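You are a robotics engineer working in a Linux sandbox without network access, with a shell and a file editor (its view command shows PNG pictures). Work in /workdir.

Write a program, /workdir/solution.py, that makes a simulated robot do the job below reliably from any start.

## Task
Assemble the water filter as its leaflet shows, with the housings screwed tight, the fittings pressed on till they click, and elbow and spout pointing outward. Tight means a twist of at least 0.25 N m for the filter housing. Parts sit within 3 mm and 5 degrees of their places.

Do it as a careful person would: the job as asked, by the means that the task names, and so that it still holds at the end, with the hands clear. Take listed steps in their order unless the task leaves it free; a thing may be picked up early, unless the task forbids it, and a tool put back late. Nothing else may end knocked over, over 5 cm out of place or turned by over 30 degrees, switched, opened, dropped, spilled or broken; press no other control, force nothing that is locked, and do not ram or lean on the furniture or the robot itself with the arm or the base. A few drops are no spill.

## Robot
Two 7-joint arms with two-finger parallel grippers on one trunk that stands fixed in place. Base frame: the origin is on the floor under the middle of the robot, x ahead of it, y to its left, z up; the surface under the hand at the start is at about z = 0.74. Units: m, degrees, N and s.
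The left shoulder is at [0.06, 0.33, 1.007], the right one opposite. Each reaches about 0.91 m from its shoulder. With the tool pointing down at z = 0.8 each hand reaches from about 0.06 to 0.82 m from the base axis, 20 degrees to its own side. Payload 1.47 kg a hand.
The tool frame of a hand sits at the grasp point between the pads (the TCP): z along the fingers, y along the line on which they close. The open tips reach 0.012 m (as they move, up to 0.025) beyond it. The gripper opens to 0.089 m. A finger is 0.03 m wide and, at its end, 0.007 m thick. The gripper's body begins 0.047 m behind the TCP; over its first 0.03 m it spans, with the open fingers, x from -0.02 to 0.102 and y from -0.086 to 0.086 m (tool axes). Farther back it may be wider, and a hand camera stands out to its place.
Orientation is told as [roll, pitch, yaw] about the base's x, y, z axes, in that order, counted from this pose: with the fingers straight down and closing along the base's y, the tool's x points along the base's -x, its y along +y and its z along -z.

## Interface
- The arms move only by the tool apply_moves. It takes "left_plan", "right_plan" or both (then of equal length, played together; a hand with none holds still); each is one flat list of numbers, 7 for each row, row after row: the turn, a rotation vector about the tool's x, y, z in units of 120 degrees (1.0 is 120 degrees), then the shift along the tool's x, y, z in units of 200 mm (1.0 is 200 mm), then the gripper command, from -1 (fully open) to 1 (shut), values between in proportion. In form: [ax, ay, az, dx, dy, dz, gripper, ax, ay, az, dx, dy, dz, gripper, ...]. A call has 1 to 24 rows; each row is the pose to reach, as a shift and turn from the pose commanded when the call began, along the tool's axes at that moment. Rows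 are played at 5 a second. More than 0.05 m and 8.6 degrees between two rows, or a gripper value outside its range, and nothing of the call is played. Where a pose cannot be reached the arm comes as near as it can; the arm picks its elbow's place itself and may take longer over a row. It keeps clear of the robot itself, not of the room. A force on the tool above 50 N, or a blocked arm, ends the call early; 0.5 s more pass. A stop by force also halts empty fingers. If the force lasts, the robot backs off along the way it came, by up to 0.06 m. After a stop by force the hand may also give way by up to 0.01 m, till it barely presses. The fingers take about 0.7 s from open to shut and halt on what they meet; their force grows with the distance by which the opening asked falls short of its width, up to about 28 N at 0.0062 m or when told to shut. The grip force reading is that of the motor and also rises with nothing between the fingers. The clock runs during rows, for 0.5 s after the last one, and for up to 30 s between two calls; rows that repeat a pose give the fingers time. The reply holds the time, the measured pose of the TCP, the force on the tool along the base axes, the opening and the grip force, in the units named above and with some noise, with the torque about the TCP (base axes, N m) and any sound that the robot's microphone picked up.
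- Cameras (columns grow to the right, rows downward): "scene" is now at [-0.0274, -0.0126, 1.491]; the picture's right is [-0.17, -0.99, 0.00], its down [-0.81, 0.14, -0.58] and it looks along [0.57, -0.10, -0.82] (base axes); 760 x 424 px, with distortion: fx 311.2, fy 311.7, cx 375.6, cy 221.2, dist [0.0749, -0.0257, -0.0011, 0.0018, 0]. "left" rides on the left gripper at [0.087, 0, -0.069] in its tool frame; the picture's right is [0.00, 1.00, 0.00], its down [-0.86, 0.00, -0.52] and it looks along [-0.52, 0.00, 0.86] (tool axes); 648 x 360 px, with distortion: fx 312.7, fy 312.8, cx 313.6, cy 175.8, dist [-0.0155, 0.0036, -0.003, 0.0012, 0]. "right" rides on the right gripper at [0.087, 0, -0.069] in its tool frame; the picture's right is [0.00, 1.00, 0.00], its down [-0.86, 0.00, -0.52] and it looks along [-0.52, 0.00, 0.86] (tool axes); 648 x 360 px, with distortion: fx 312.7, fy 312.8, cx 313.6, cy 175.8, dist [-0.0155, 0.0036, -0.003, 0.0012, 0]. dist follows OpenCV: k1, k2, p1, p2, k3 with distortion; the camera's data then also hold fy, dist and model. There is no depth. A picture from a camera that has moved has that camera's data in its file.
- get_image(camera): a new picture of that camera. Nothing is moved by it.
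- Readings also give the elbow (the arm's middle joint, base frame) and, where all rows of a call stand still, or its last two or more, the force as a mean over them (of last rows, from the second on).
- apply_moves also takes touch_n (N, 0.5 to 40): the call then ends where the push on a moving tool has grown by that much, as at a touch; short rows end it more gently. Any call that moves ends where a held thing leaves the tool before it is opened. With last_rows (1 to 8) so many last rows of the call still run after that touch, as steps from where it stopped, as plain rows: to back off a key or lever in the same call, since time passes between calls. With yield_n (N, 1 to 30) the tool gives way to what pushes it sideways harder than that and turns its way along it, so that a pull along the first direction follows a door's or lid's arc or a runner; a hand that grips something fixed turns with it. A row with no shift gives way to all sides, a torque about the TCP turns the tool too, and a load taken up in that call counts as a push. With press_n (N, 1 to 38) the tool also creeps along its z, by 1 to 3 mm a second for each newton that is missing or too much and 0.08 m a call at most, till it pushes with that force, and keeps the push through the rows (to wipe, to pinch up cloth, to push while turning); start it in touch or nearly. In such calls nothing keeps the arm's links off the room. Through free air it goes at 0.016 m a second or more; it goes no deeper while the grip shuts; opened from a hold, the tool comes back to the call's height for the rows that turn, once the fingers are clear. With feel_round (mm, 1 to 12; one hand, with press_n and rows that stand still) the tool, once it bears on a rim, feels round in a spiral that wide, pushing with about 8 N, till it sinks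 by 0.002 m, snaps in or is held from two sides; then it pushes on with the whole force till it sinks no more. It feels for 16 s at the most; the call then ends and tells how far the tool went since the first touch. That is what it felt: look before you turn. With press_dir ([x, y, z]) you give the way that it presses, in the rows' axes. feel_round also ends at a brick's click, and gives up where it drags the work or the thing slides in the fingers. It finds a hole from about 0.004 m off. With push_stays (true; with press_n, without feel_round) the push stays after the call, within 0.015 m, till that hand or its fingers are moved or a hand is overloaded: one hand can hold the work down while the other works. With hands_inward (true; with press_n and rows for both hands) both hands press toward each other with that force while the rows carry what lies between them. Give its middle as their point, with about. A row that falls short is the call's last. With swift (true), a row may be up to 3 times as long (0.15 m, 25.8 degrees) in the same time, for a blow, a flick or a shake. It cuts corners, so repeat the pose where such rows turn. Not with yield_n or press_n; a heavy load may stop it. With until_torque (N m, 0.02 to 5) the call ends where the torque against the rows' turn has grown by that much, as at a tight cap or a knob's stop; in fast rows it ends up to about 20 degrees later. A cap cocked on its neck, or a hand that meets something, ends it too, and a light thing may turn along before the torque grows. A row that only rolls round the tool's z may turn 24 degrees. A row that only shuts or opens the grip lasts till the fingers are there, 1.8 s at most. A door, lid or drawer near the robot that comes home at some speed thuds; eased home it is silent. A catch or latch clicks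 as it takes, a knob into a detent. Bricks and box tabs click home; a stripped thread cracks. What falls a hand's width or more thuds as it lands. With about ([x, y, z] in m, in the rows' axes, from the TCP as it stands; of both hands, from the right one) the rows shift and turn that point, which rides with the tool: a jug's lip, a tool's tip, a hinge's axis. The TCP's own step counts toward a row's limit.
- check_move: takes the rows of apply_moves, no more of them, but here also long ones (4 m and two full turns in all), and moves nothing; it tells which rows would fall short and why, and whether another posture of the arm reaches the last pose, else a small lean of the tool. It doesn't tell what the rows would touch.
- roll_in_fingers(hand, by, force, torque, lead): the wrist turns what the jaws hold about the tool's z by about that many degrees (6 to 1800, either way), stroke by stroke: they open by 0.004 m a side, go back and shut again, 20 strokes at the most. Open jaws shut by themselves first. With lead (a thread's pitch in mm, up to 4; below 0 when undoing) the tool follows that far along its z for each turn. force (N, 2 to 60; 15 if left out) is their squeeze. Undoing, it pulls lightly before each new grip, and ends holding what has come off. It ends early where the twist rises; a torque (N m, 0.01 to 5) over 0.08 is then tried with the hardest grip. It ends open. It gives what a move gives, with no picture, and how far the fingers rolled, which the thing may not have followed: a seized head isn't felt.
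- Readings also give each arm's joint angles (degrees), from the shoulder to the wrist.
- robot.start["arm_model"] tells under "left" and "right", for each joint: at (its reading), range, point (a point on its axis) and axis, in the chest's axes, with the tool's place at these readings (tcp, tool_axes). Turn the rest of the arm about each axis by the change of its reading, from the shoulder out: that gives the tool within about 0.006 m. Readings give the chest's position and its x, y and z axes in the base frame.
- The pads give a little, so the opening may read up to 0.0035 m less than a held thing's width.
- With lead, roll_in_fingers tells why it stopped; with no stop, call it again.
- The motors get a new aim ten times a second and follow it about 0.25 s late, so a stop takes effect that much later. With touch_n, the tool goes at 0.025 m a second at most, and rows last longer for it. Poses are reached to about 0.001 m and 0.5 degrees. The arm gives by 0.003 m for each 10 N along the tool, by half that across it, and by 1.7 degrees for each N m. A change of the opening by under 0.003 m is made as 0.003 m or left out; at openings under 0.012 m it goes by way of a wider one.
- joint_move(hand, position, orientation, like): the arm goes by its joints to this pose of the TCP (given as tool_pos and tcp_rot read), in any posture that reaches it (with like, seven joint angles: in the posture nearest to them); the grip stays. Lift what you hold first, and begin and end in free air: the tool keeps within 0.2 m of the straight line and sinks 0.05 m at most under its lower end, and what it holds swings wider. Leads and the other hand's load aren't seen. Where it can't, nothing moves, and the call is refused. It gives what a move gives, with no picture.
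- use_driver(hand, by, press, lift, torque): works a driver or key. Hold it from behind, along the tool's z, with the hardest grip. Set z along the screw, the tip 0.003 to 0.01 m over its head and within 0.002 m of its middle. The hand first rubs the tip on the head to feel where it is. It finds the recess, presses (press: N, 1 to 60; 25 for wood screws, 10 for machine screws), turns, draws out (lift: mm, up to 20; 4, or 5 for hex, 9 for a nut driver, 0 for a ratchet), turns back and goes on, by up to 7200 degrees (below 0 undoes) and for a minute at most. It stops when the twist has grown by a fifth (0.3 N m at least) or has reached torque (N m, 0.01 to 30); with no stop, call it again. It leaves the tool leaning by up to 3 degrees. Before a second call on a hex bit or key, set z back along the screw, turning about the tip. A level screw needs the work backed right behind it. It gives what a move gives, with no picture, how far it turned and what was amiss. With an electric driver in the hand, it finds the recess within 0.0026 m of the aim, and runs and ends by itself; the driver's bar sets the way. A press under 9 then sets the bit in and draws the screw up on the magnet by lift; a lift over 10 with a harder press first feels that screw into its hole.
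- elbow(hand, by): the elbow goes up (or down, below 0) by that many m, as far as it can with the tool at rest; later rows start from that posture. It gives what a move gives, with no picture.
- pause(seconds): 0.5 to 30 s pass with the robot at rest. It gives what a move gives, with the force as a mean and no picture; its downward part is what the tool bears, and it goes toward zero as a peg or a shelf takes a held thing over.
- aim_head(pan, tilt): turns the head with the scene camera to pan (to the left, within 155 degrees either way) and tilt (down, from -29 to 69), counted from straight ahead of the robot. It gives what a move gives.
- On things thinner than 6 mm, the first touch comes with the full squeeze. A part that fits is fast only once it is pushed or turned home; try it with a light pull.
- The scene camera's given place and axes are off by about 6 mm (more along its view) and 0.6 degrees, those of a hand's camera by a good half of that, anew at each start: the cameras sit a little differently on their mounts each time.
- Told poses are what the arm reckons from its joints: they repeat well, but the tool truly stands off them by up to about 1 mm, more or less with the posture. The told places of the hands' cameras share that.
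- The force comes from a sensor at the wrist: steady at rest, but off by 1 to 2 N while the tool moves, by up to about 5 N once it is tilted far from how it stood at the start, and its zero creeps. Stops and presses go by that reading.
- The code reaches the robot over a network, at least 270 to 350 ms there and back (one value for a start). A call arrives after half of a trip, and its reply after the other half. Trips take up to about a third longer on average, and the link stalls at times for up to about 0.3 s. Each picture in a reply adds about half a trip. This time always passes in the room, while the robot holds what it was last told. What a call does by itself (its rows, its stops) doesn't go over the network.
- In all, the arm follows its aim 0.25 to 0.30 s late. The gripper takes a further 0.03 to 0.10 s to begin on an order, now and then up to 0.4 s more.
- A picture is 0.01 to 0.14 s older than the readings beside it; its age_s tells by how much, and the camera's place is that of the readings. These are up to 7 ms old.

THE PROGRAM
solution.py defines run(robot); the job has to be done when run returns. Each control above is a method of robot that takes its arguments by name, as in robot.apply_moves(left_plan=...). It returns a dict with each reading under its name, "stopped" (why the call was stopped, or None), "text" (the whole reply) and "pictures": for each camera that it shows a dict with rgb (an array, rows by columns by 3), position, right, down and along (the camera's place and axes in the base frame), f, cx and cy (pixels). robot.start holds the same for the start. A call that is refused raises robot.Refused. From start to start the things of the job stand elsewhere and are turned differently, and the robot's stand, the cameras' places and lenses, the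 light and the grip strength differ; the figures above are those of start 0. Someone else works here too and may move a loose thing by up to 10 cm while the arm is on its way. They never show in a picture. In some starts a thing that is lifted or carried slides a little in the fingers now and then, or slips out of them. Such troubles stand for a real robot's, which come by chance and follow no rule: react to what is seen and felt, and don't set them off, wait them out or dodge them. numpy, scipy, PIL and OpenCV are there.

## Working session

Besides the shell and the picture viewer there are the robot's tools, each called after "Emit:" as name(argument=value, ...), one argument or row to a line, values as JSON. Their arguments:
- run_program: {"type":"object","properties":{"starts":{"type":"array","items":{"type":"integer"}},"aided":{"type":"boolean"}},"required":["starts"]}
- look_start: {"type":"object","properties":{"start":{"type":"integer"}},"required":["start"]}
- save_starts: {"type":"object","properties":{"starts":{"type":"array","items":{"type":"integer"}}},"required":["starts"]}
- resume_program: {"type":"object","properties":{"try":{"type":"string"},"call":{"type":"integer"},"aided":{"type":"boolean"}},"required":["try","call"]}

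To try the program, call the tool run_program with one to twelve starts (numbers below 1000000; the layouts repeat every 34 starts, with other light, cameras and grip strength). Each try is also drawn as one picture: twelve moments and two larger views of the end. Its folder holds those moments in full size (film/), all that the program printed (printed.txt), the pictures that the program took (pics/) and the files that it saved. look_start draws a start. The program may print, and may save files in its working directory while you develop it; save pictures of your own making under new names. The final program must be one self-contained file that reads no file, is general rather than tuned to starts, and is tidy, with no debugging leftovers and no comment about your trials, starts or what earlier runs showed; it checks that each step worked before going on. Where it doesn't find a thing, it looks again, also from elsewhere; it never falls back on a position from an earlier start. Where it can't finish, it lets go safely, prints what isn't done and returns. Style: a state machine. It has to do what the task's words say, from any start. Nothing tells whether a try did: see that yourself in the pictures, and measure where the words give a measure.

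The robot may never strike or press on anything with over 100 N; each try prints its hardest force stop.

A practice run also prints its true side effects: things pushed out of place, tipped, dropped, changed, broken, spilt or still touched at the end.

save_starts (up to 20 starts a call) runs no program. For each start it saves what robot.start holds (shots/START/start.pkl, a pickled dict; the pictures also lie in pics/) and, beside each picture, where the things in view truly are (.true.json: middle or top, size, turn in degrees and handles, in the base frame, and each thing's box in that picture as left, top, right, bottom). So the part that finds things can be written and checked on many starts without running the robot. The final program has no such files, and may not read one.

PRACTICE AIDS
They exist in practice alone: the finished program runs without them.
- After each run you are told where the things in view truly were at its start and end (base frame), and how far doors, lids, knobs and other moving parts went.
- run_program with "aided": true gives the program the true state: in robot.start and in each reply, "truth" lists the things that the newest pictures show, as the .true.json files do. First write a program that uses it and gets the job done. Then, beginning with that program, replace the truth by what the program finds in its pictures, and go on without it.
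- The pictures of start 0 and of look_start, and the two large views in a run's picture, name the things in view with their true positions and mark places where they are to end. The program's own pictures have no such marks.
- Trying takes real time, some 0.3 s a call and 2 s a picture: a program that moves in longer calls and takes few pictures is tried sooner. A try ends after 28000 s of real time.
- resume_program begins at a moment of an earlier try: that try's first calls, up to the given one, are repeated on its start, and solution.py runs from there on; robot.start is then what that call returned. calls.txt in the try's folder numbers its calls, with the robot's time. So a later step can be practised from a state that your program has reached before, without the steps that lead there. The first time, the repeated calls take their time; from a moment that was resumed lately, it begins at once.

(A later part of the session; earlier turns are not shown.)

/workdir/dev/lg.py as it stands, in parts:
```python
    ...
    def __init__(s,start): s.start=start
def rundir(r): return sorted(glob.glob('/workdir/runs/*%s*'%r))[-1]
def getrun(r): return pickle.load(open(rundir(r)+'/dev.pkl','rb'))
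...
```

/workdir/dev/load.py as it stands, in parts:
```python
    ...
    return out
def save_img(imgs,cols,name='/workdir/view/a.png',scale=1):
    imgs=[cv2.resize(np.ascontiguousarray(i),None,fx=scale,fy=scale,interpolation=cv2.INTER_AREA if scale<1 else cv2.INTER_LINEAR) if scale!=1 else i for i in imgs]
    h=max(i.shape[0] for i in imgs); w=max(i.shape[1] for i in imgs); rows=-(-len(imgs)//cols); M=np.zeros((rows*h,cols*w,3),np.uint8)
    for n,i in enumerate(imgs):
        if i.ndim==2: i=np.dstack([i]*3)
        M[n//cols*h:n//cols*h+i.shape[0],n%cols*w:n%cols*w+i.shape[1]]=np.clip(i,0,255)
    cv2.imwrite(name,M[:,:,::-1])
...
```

```bash
cd /workdir; cp solution.py dev/final_v10.py; ls runs/040_start289 runs/040_start289/film; ls runs/040_start289/pics | grep png | tr '\n' ' '; head -5 runs/040_start289/calls.txt | cut -c1-200; cat dev/from_pics.py | head -40
```

```text
runs/040_start289:
calls.txt
film
film.png
pics
printed.txt
solution.py

runs/040_start289/film:
00_0s.png
01_36s.png
02_127s.png
03_184s.png
04_257s.png
05_362s.png
06_565s.png
07_789s.png
08_976s.png
09_1145s.png
10_1438s.png
11_1624s.png
000_left.png 000_right.png 000_scene.png 005_left.png 009_left.png 013_left.png 016_left.png 020_left.png 026_right.png 030_right.png 033_right.png 037_right.png 041_right.png 046_left.png 050_left.png 054_left.png 060_right.png 069_right.png 078_right.png 085_left.png 095_left.png 098_left.png 102_left.png 111_left.png 115_left.png 123_left.png 128_left.png 137_left.png 140_left.png 145_left.png 152_left.png 157_left.png 166_left.png 170_left.png 178_left.png 184_left.png 193_left.png 197_left.png 205_left.png 210_left.png 219_left.png 223_left.png 231_left.png 237_left.png 246_left.png 250_left.png 258_left.png 262_left.png 266_left.png 275_left.png 278_left.png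 282_left.png 290_left.png 294_left.png 302_left.png 307_left.png 314_left.png 318_left.png 327_left.png 331_left.png 338_left.png 341_left.png 347_right.png 357_right.png 363_right.png 374_left.png 416_left.png 420_left.png 428_right.png 443_right.png 448_right.png 458_left.png 500_left.png 505_left.png 510_right.png 520_right.png 528_right.png 534_left.png 543_left.png 548_left.png 560_right.png 602_right.png 608_right.png 616_right.png 620_right.png 633_right.png 639_right.png 648_right.png 652_right.png 655_right.png 666_right.png 673_right.png 681_right.png 688_right.png 692_right.png 703_right.png 710_right.png 717_right.png 726_right.png 730_right.png 742_right.png 749_right.png 761_right.png 764_right.png 767_right.png 771_right.png 784_right.png 1 5.7 s joint_move
2 8.3 s joint_move
3 9.7 s pause
4 10.1 s get_image
5 12.5 s joint_move
# rebuild a job offline from the pictures of a final-build run
exec(open('/workdir/dev/lg.py').read())
import json
def picture(f):
    p=json.load(open(f[:-4]+'.json')); p['rgb']=np.ascontiguousarray(cv2.imread(f)[:,:,::-1]); return p
def offline_job(run,start):
    s=pickle.load(open('/workdir/shots/%d/start.pkl'%start,'rb')); job=Job(FakeRobot(s))
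    fs=[f for f in sorted(glob.glob(rundir(run)+'/pics/*.png'),key=lambda f:int(f.split('/')[-1].split('_')[0])) if '000_' not in f]
    cam={a.side:a.camera for a in job.arms}
    def view(f,opening):
        v=View(cam[f.split('_')[-1][:-4]],picture(f),opening)
        if v.camera.wood is not None: v.weigh_colours()
        return v
    job.views+=[view(f,88.9) for f in fs[:10]]
    for c in cam.values():
        own=[v for v in job.views if v.camera is c]; place_mount(c,own); find_wood(c,own)
    reconcile(job.views,list(cam.values()))
    for v in job.views: v.weigh_colours()
    job.scene=Scene(find_table(job.views)); job.foreman=Foreman(job.scene,job.arms); job.scene.take_stock(job.views)
    for a in job.arms: a.joints=a.parked
    return job,fs,view
```

View /workdir/runs/040_start289/film.png

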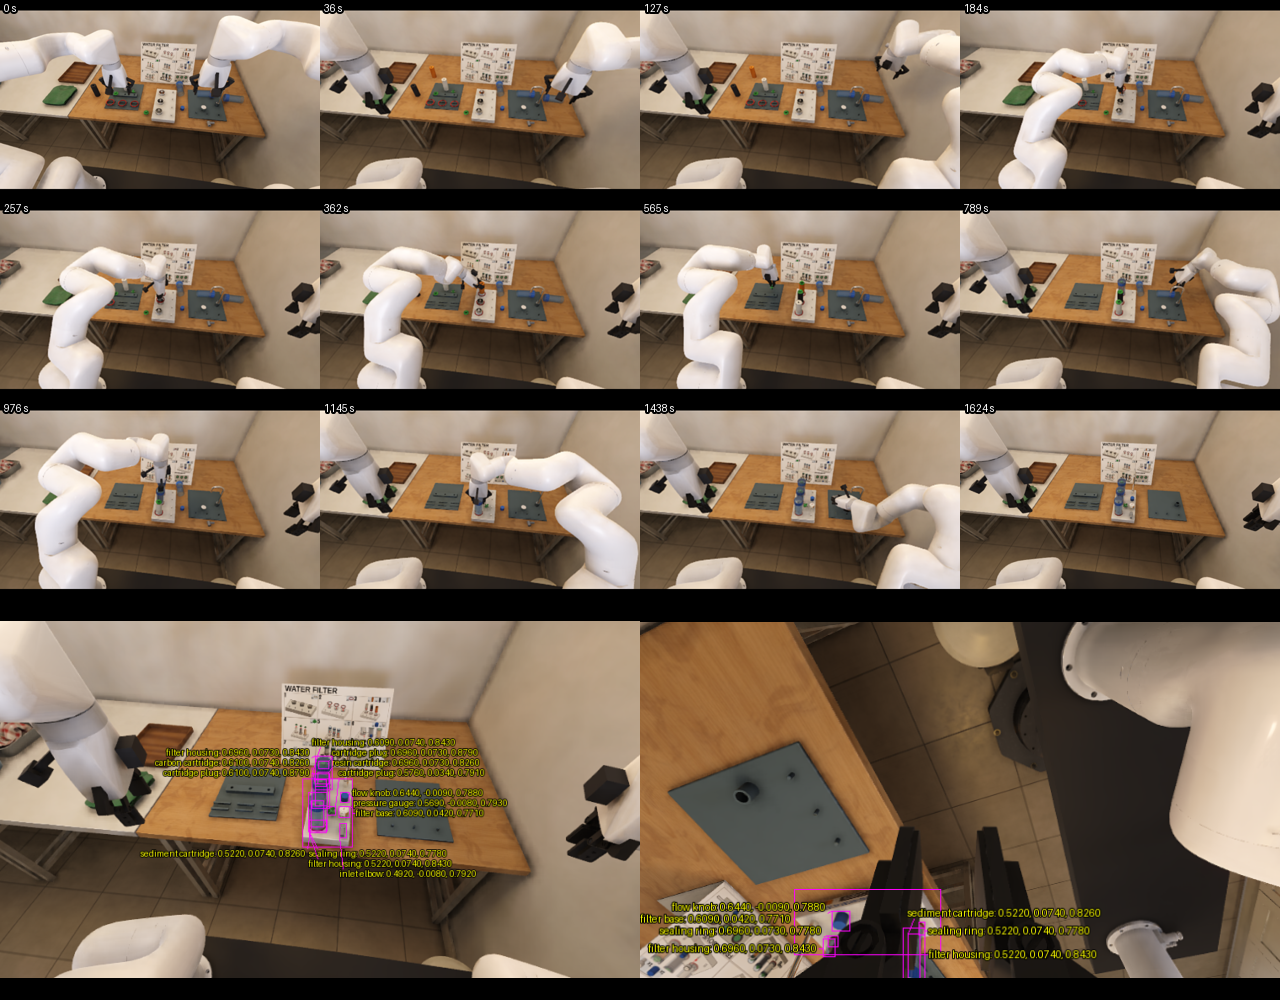

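```bash
cd /workdir; cat > dev/sheet.py <<'E'
import sys,glob,cv2,numpy as np
run,a,b=sys.argv[1],int(sys.argv[2]),int(sys.argv[3]); sc=float(sys.argv[4]) if len(sys.argv)>4 else 0.6; cols=int(sys.argv[5]) if len(sys.argv)>5 else 4
d=sorted(glob.glob('/workdir/runs/*%s'%run))[-1]
fs=[f for f in sorted(glob.glob(d+'/pics/*.png')) if a<=int(f.split('/')[-1].split('_')[0])<=b]
ims=[]
for f in fs:
    i=cv2.resize(cv2.imread(f),None,fx=sc,fy=sc,interpolation=cv2.INTER_AREA); cv2.putText(i,f.split('/')[-1][:-4],(3,14),0,0.5,(0,255,255),1); ims.append(i)
h,w=ims[0].shape[:2]; rows=-(-len(ims)//cols); M=np.zeros((rows*h,cols*w,3),np.uint8)
for n,i in enumerate(ims): M[n//cols*h:n//cols*h+h,n%cols*w:n%cols*w+w]=i[:h,:w]
cv2.imwrite('/workdir/view/a.png',M)
E
python dev/sheet.py start289 255 450
```

```text
(no output)
```

View /workdir/view/a.png

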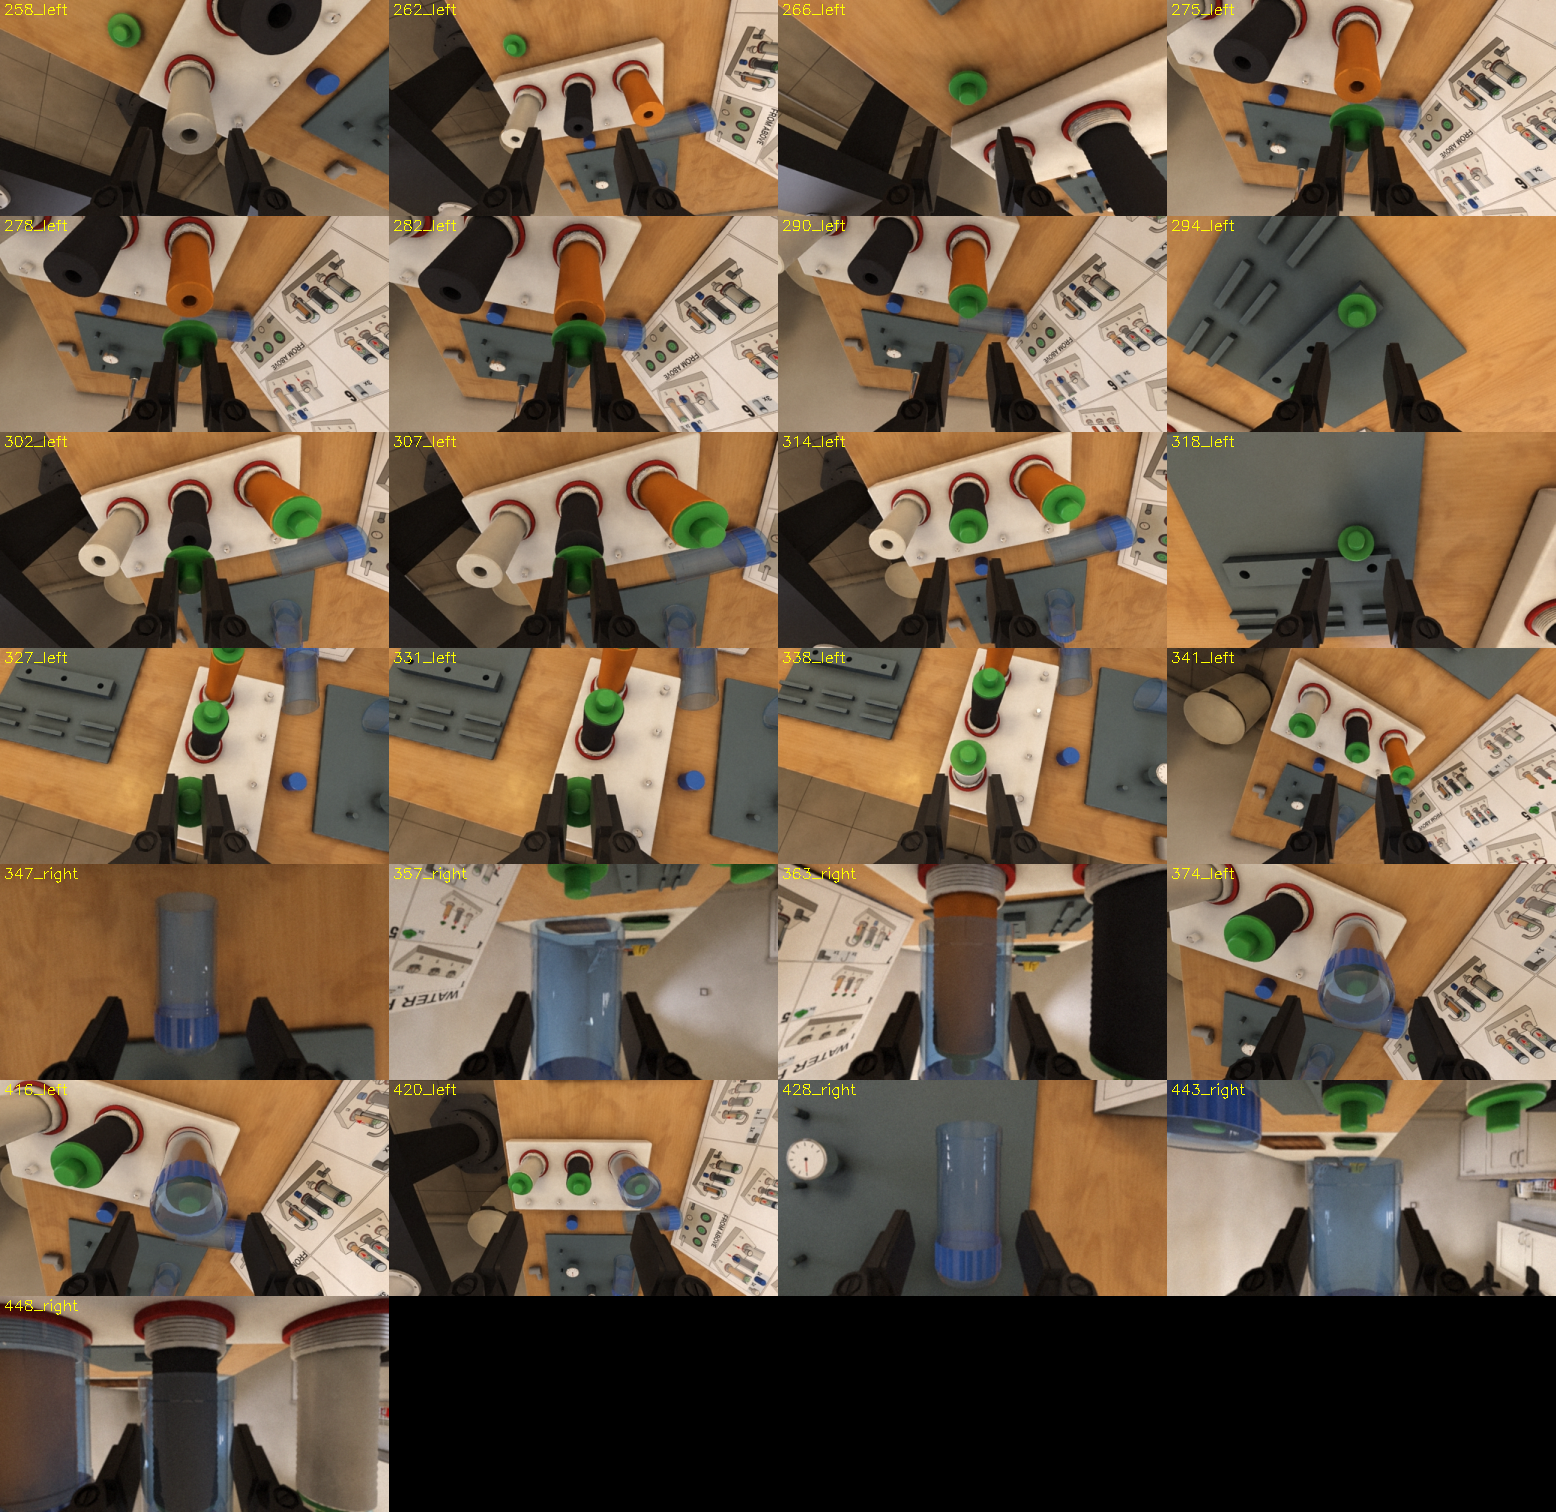

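```bash
cd /workdir; python dev/sheet.py start289 455 625 0.6 4; sed -n 455,530p runs/040_start289/calls.txt | tr '\n' ';' | cut -c1-2500
```

```text
455 993.5 s joint_move;456 996.5 s joint_move;457 997.9 s apply_moves;458 999.2 s pause;459 999.5 s get_image;460 1001.1 s apply_moves;461 1005.2 s apply_moves;462 1007.0 s apply_moves;463 1010.5 s apply_moves;464 1014.2 s joint_move;465 1016.8 s joint_move;466 1019.5 s joint_move;467 1021.5 s joint_move;468 1022.9 s pause;469 1023.2 s get_image;470 1025.6 s apply_moves;471 1026.9 s pause;472 1030.7 s apply_moves;473 1032.0 s apply_moves;474 1033.9 s apply_moves;475 1035.3 s pause;476 1035.6 s get_image;477 1042.5 s joint_move;478 1045.2 s joint_move;479 1051.9 s joint_move;480 1053.1 s apply_moves;481 1054.5 s pause;482 1054.8 s get_image;483 1056.3 s apply_moves;484 1060.3 s apply_moves;485 1062.3 s apply_moves;486 1065.8 s apply_moves;487 1069.8 s joint_move;488 1071.2 s joint_move;489 1072.8 s apply_moves;490 1074.2 s pause;491 1074.5 s get_image;492 1076.0 s apply_moves;493 1081.8 s apply_moves;494 1082.9 s apply_moves;495 1084.3 s pause;496 1084.6 s get_image;497 1086.2 s apply_moves;498 1087.6 s pause;499 1091.2 s apply_moves;500 1092.5 s apply_moves;501 1094.4 s apply_moves;502 1099.0 s joint_move;503 1104.6 s joint_move;504 1106.2 s apply_moves;505 1107.8 s apply_moves;506 1109.2 s pause;507 1109.5 s get_image;508 1111.1 s apply_moves;509 1114.4 s apply_moves;510 1116.5 s apply_moves;511 1122.2 s apply_moves;512 1123.4 s apply_moves;513 1128.9 s apply_moves;514 1130.7 s apply_moves;515 1136.4 s apply_moves;516 1137.7 s apply_moves;517 1143.1 s apply_moves;518 1145.2 s apply_moves;519 1150.8 s apply_moves;520 1152.5 s apply_moves;521 1158.0 s apply_moves;522 1159.8 s apply_moves;523 1165.5 s apply_moves;524 1166.8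 s apply_moves;525 1172.3 s apply_moves;526 1174.2 s apply_moves;527 1179.9 s apply_moves;528 1181.6 s apply_moves;529 1187.3 s apply_moves;530 1189.5 s apply_moves;
```

View /workdir/view/a.png

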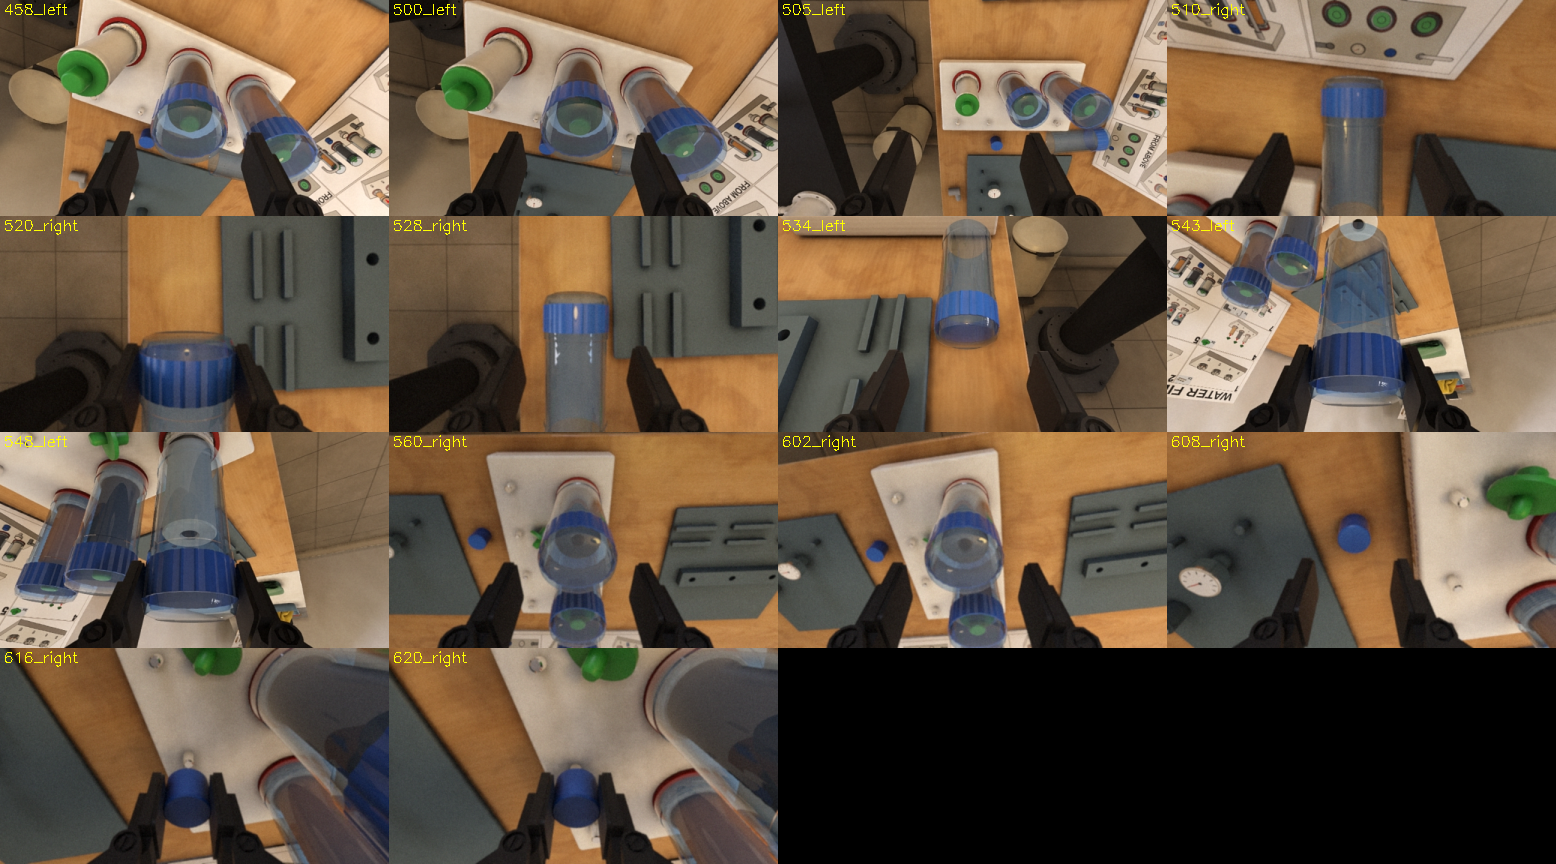

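```bash
cd /workdir; paste <(grep get_image runs/040_start289/calls.txt | cut -d' ' -f1,2) <(ls runs/040_start289/pics | grep png | grep -v ^000) | sed -n 68,84p
python - <<'E'
import glob,cv2,numpy as np
ims=[]
for s in range(286,298):
    fs=sorted(glob.glob('/workdir/runs/040_start%d/film/*.png'%s)); i=cv2.imread(fs[-1]); h,w=i.shape[:2]
    c=cv2.resize(i[int(.2*h):int(.75*h),int(.3*w):int(.7*w)],(520,400),interpolation=cv2.INTER_CUBIC); cv2.putText(c,str(s),(3,18),0,0.7,(0,255,255),2); ims.append(c)
print(h,w)
cv2.imwrite('/workdir/view/a.png',np.vstack([np.hstack(ims[i:i+3]) for i in range(0,12,3)]))
E
```

```text
400 844.8	448_right.png
410 863.5	458_left.png
450 973.8	500_left.png
454 979.1	505_left.png
459 999.5	510_right.png
469 1023.2	520_right.png
476 1035.6	528_right.png
482 1054.8	534_left.png
491 1074.5	543_left.png
496 1084.6	548_left.png
507 1109.5	560_right.png
547 1222.0	602_right.png
553 1232.6	608_right.png
561 1248.8	616_right.png
565 1254.5	620_right.png
577 1280.0	633_right.png
583 1290.1	639_right.png
400 640
```

View /workdir/view/a.png

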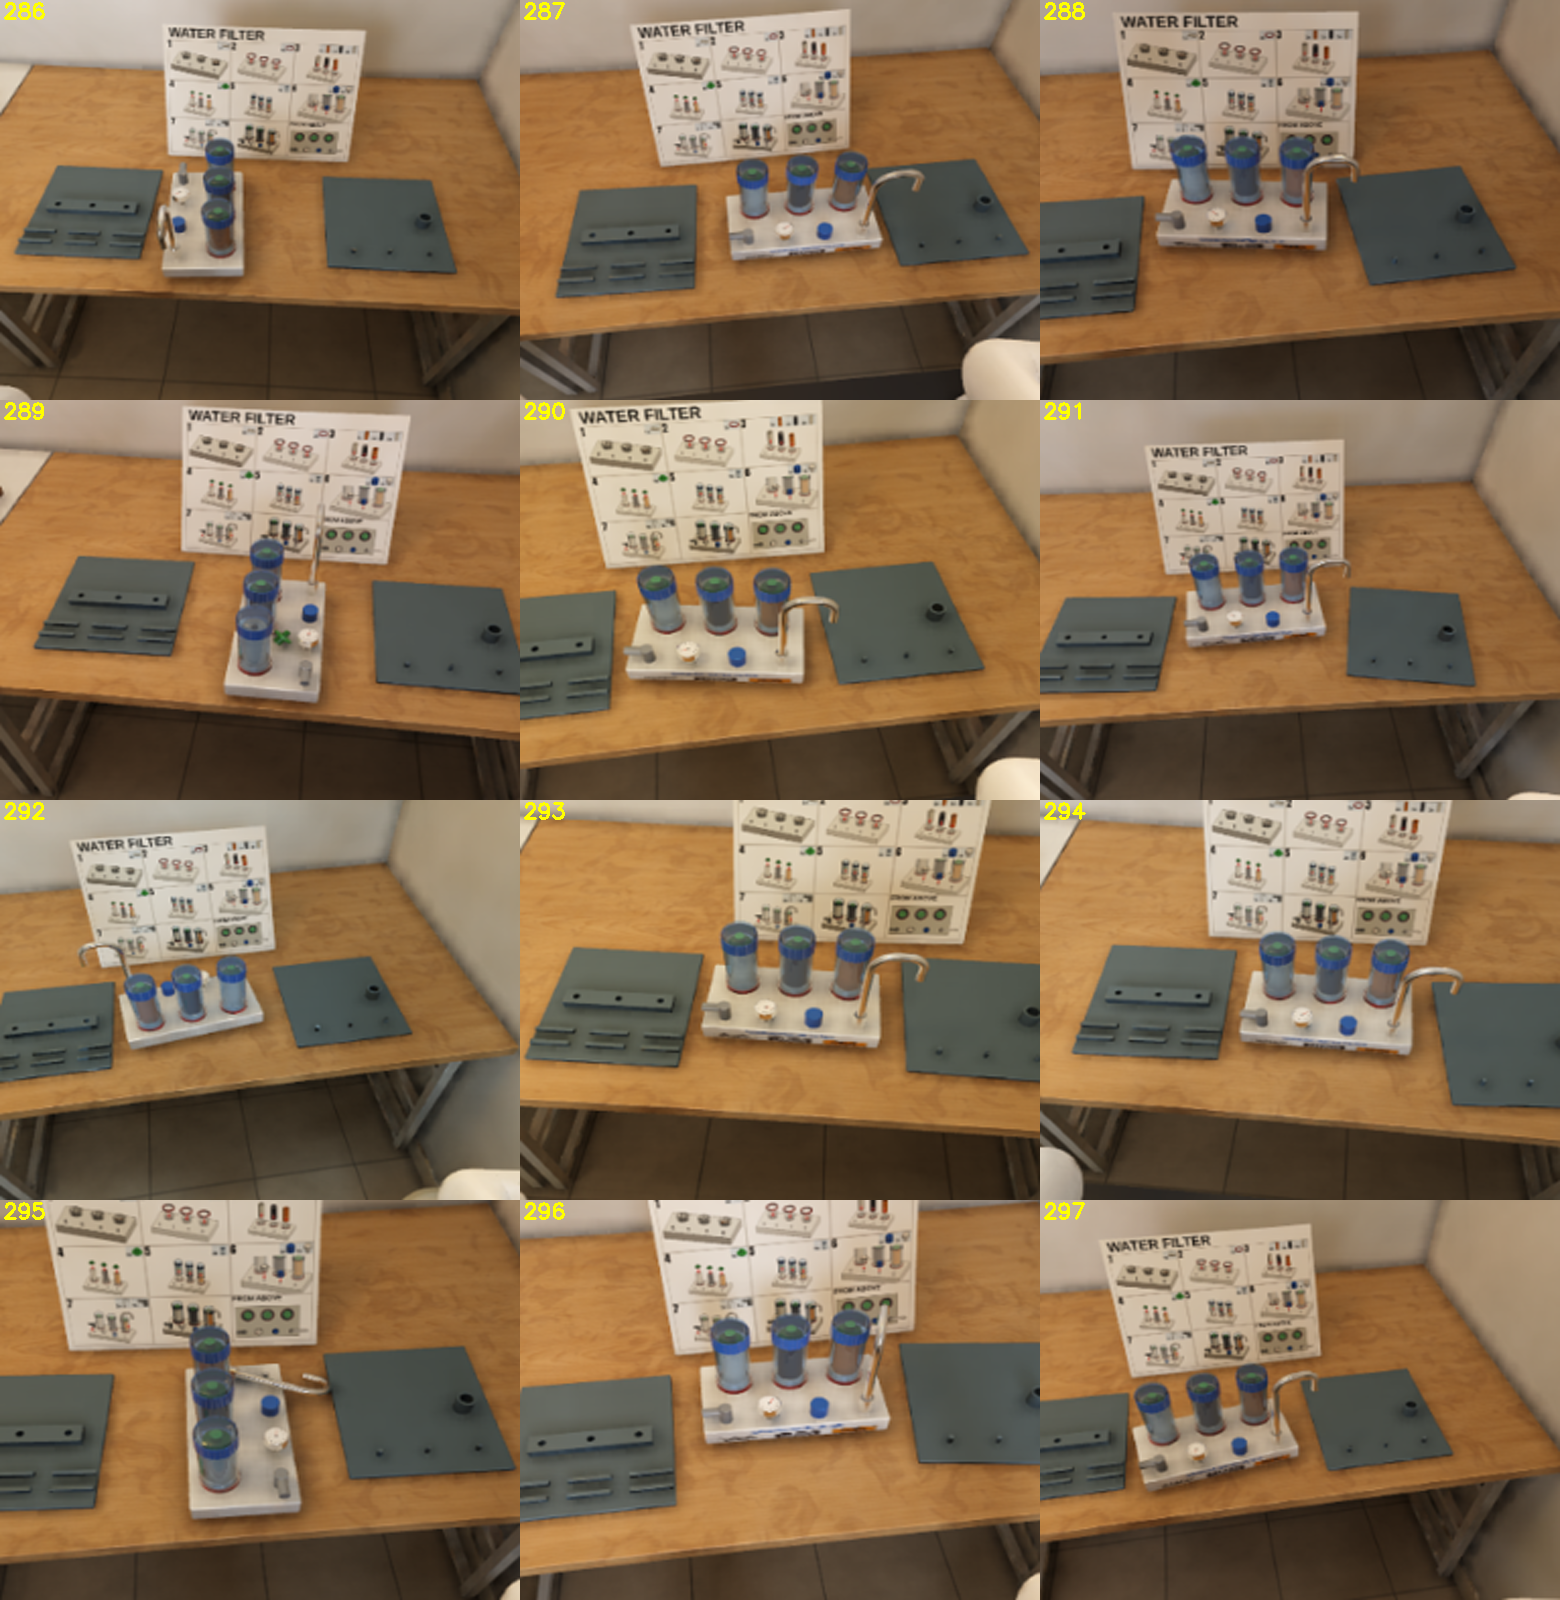

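```bash
cd /workdir; ls runs/040_start296/pics | grep png | tail -32 | tr '\n' ' '; python dev/sheet.py start296 770 999 0.6 4;  tail -120 runs/040_start296/calls.txt | sed 's/ s / /;s/apply_moves/a/;s/joint_move/j/;s/get_image/IMG/;s/pause/p/' | tr '\n' ';'
```

```text
700_right.png 705_right.png 716_right.png 723_right.png 735_right.png 739_right.png 752_right.png 759_right.png 768_right.png 776_right.png 782_left.png 790_left.png 797_left.png 802_left.png 811_left.png 815_left.png 818_left.png 823_left.png 831_left.png 834_left.png 838_left.png 841_left.png 853_left.png 860_right.png 869_right.png 872_right.png 875_right.png 880_right.png 890_right.png 893_right.png 897_right.png 912_right.png 734 1524.1 a;735 1525.3 a;736 1527.0 a;737 1528.4 p;738 1528.6 IMG;739 1531.3 a;740 1533.0 j;741 1534.6 j;742 1536.0 p;743 1536.3 IMG;744 1537.7 a;745 1541.7 a;746 1543.1 a;747 1546.6 a;748 1548.8 j;749 1551.1 p;750 1552.6 j;751 1554.0 p;752 1554.2 IMG;753 1557.4 j;754 1558.7 p;755 1559.0 IMG;756 1561.6 j;757 1562.8 p;758 1563.2 IMG;759 1568.5 j;760 1570.3 j;761 1571.7 a;762 1573.1 p;763 1573.4 IMG;764 1574.8 a;765 1578.9 a;766 1580.8 a;767 1584.3 a;768 1586.2 j;769 1590.2 j;770 1591.7 p;771 1591.9 IMG;772 1593.5 a;773 1594.8 p;774 1595.1 IMG;775 1596.6 a;776 1599.1 a;777 1600.4 p;778 1600.7 IMG;779 1602.2 a;780 1603.6 p;781 1603.9 IMG;782 1605.5 a;783 1606.7 p;784 1608.8 a;785 1615.8 a;786 1618.6 a;787 1619.9 a;788 1621.1 a;789 1622.3 a;790 1623.6 a;791 1625.2 a;792 1626.5 p;793 1626.8 IMG;794 1647.3 j;795 1649.7 j;796 1650.9 a;797 1652.9 j;798 1654.2 p;799 1654.5 IMG;800 1656.1 a;801 1660.1 a;802 1661.5 a;803 1665.0 a;804 1667.1 j;805 1669.4 p;806 1670.9 j;807 1672.2 p;808 1672.5 IMG;809 1674.8 j;810 1676.1 p;811 1676.5 IMG;812 1680.5 j;813 1681.8 p;814 1682.1 IMG;815 1693.3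 j;816 1694.9 a;817 1696.1 a;818 1697.4 p;819 1697.8 IMG;820 1699.2 a;821 1703.2 a;822 1704.7 a;823 1708.1 a;824 1710.5 j;825 1716.5 a;826 1718.4 a;827 1719.7 p;828 1720.0 IMG;829 1721.7 a;830 1723.0 p;831 1723.3 IMG;832 1725.0 a;833 1727.5 a;834 1728.8 p;835 1729.0 IMG;836 1730.6 a;837 1732.0 p;838 1735.6 a;839 1738.4 a;840 1741.2 a;841 1744.1 a;842 1745.3 a;843 1746.6 a;844 1747.9 a;845 1749.6 a;846 1750.8 a;847 1752.7 a;848 1753.9 p;849 1754.3 IMG;850 1756.5 a;851 1757.7 j;852 1760.6 j;853 1762.5 j;
```

View /workdir/view/a.png

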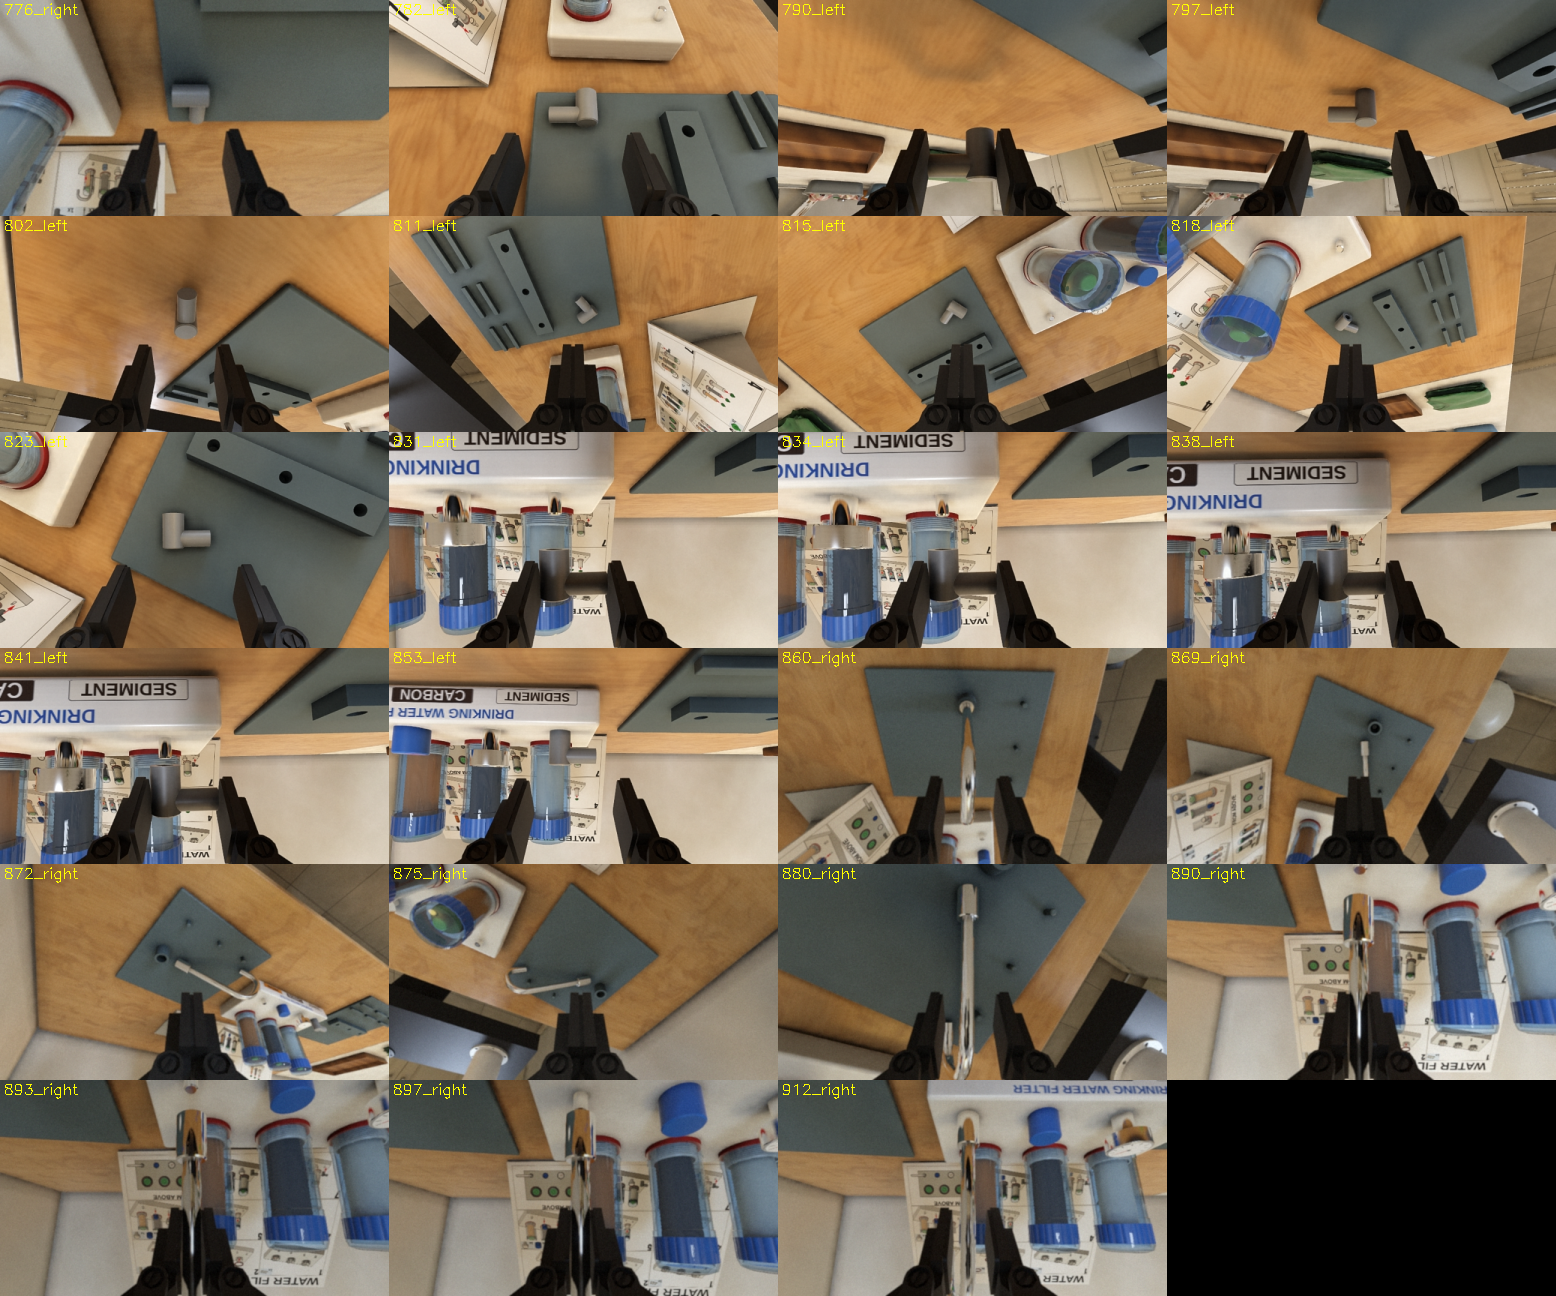

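```bash
cd /workdir; ls runs/040_start295/pics | grep png | tail -42 | tr '\n' ' '; python dev/sheet.py start295 680 999 0.5 5;  tail -190 runs/040_start295/calls.txt | sed 's/ s / /;s/apply_moves/a/;s/joint_move/j/;s/get_image/IMG/;s/pause/p/' | tr '\n' ';'
```

```text
599_right.png 603_right.png 616_right.png 620_right.png 628_right.png 632_right.png 645_right.png 651_right.png 661_right.png 669_right.png 673_right.png 683_right.png 686_right.png 694_right.png 701_right.png 709_right.png 713_right.png 724_right.png 731_right.png 738_right.png 741_right.png 748_right.png 752_right.png 755_right.png 766_right.png 769_right.png 776_right.png 779_right.png 786_right.png 789_right.png 797_right.png 804_right.png 809_right.png 819_right.png 828_right.png 831_right.png 834_right.png 838_right.png 847_right.png 853_right.png 857_right.png 872_right.png 621 1366.9 j;622 1370.0 a;623 1371.4 p;624 1371.7 IMG;625 1373.1 a;626 1374.5 p;627 1374.8 IMG;628 1376.2 a;629 1377.5 p;630 1381.2 a;631 1382.5 a;632 1383.8 a;633 1385.5 a;634 1386.8 p;635 1387.2 IMG;636 1393.1 j;637 1395.2 j;638 1396.5 j;639 1398.0 a;640 1399.4 p;641 1399.7 IMG;642 1401.3 a;643 1405.4 a;644 1407.5 a;645 1411.1 a;646 1414.6 j;647 1418.0 j;648 1419.4 p;649 1419.8 IMG;650 1421.4 a;651 1423.7 a;652 1425.1 p;653 1425.4 IMG;654 1427.1 a;655 1428.5 p;656 1431.0 a;657 1439.0 a;658 1442.0 a;659 1443.3 a;660 1444.6 a;661 1445.9 a;662 1447.8 a;663 1449.2 p;664 1449.5 IMG;665 1462.6 a;666 1465.2 j;667 1466.6 j;668 1468.7 a;669 1470.1 p;670 1470.4 IMG;671 1471.8 a;672 1476.0 a;673 1477.3 a;674 1480.9 a;675 1486.4 j;676 1487.8 p;677 1488.1 IMG;678 1489.7 a;679 1491.1 p;680 1491.5 IMG;681 1493.1 a;682 1495.7 a;683 1498.1 p;684 1499.1 a;685 1500.5 j;686 1501.9 p;687 1502.2 IMG;688 1504.0 a;689 1506.5 a;690 1507.9 p;691 1508.3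 IMG;692 1509.9 a;693 1511.2 p;694 1511.7 IMG;695 1513.4 a;696 1514.8 p;697 1517.7 a;698 1535.1 a;699 1537.5 p;700 1538.8 a;701 1547.5 a;702 1548.8 j;703 1550.2 p;704 1550.6 IMG;705 1552.2 a;706 1553.7 p;707 1554.0 IMG;708 1555.7 a;709 1558.2 a;710 1560.5 p;711 1561.9 a;712 1576.0 j;713 1577.4 p;714 1577.8 IMG;715 1579.5 a;716 1580.8 p;717 1581.2 IMG;718 1582.8 a;719 1585.5 a;720 1587.8 p;721 1589.1 a;722 1610.2 j;723 1611.5 p;724 1611.9 IMG;725 1613.5 a;726 1614.8 p;727 1615.3 IMG;728 1616.9 a;729 1619.3 a;730 1621.7 p;731 1623.0 a;732 1649.2 j;733 1650.5 p;734 1650.9 IMG;735 1653.2 a;736 1654.6 p;737 1657.5 a;738 1658.8 a;739 1660.5 a;740 1661.8 p;741 1662.2 IMG;742 1664.8 j;743 1666.9 a;744 1668.3 a;745 1669.6 p;746 1670.0 IMG;747 1671.7 a;748 1675.8 a;749 1677.4 a;750 1678.9 a;751 1681.2 p;752 1682.9 a;753 1684.9 a;754 1686.2 j;755 1687.6 p;756 1687.9 IMG;757 1689.4 a;758 1693.5 a;759 1694.8 a;760 1696.4 a;761 1698.8 p;762 1700.5 a;763 1702.0 j;764 1703.4 p;765 1703.8 IMG;766 1707.2 j;767 1708.6 p;768 1709.0 IMG;769 1711.9 j;770 1713.2 p;771 1713.7 IMG;772 1725.6 j;773 1726.8 j;774 1728.2 p;775 1728.6 IMG;776 1730.2 a;777 1734.2 a;778 1735.7 a;779 1739.2 a;780 1741.4 j;781 1743.2 j;782 1744.6 p;783 1745.0 IMG;784 1748.1 p;785 1749.3 a;786 1750.9 j;787 1752.3 j;788 1753.7 p;789 1754.0 IMG;790 1755.8 a;791 1758.0 a;792 1759.4 p;793 1759.7 IMG;794 1761.4 a;795 1762.8 p;796 1766.8 a;797 1768.4 a;798 1771.4 a;799 1774.2 a;800 1777.1 a;801 1778.4 a;802 1779.8 a;803 1781.1 a;804 1782.9 a;805 1784.3 a;806 1786.2 a;807 1787.5 p;808 1787.8 IMG;809 1792.8 a;810 1796.6 j;
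```

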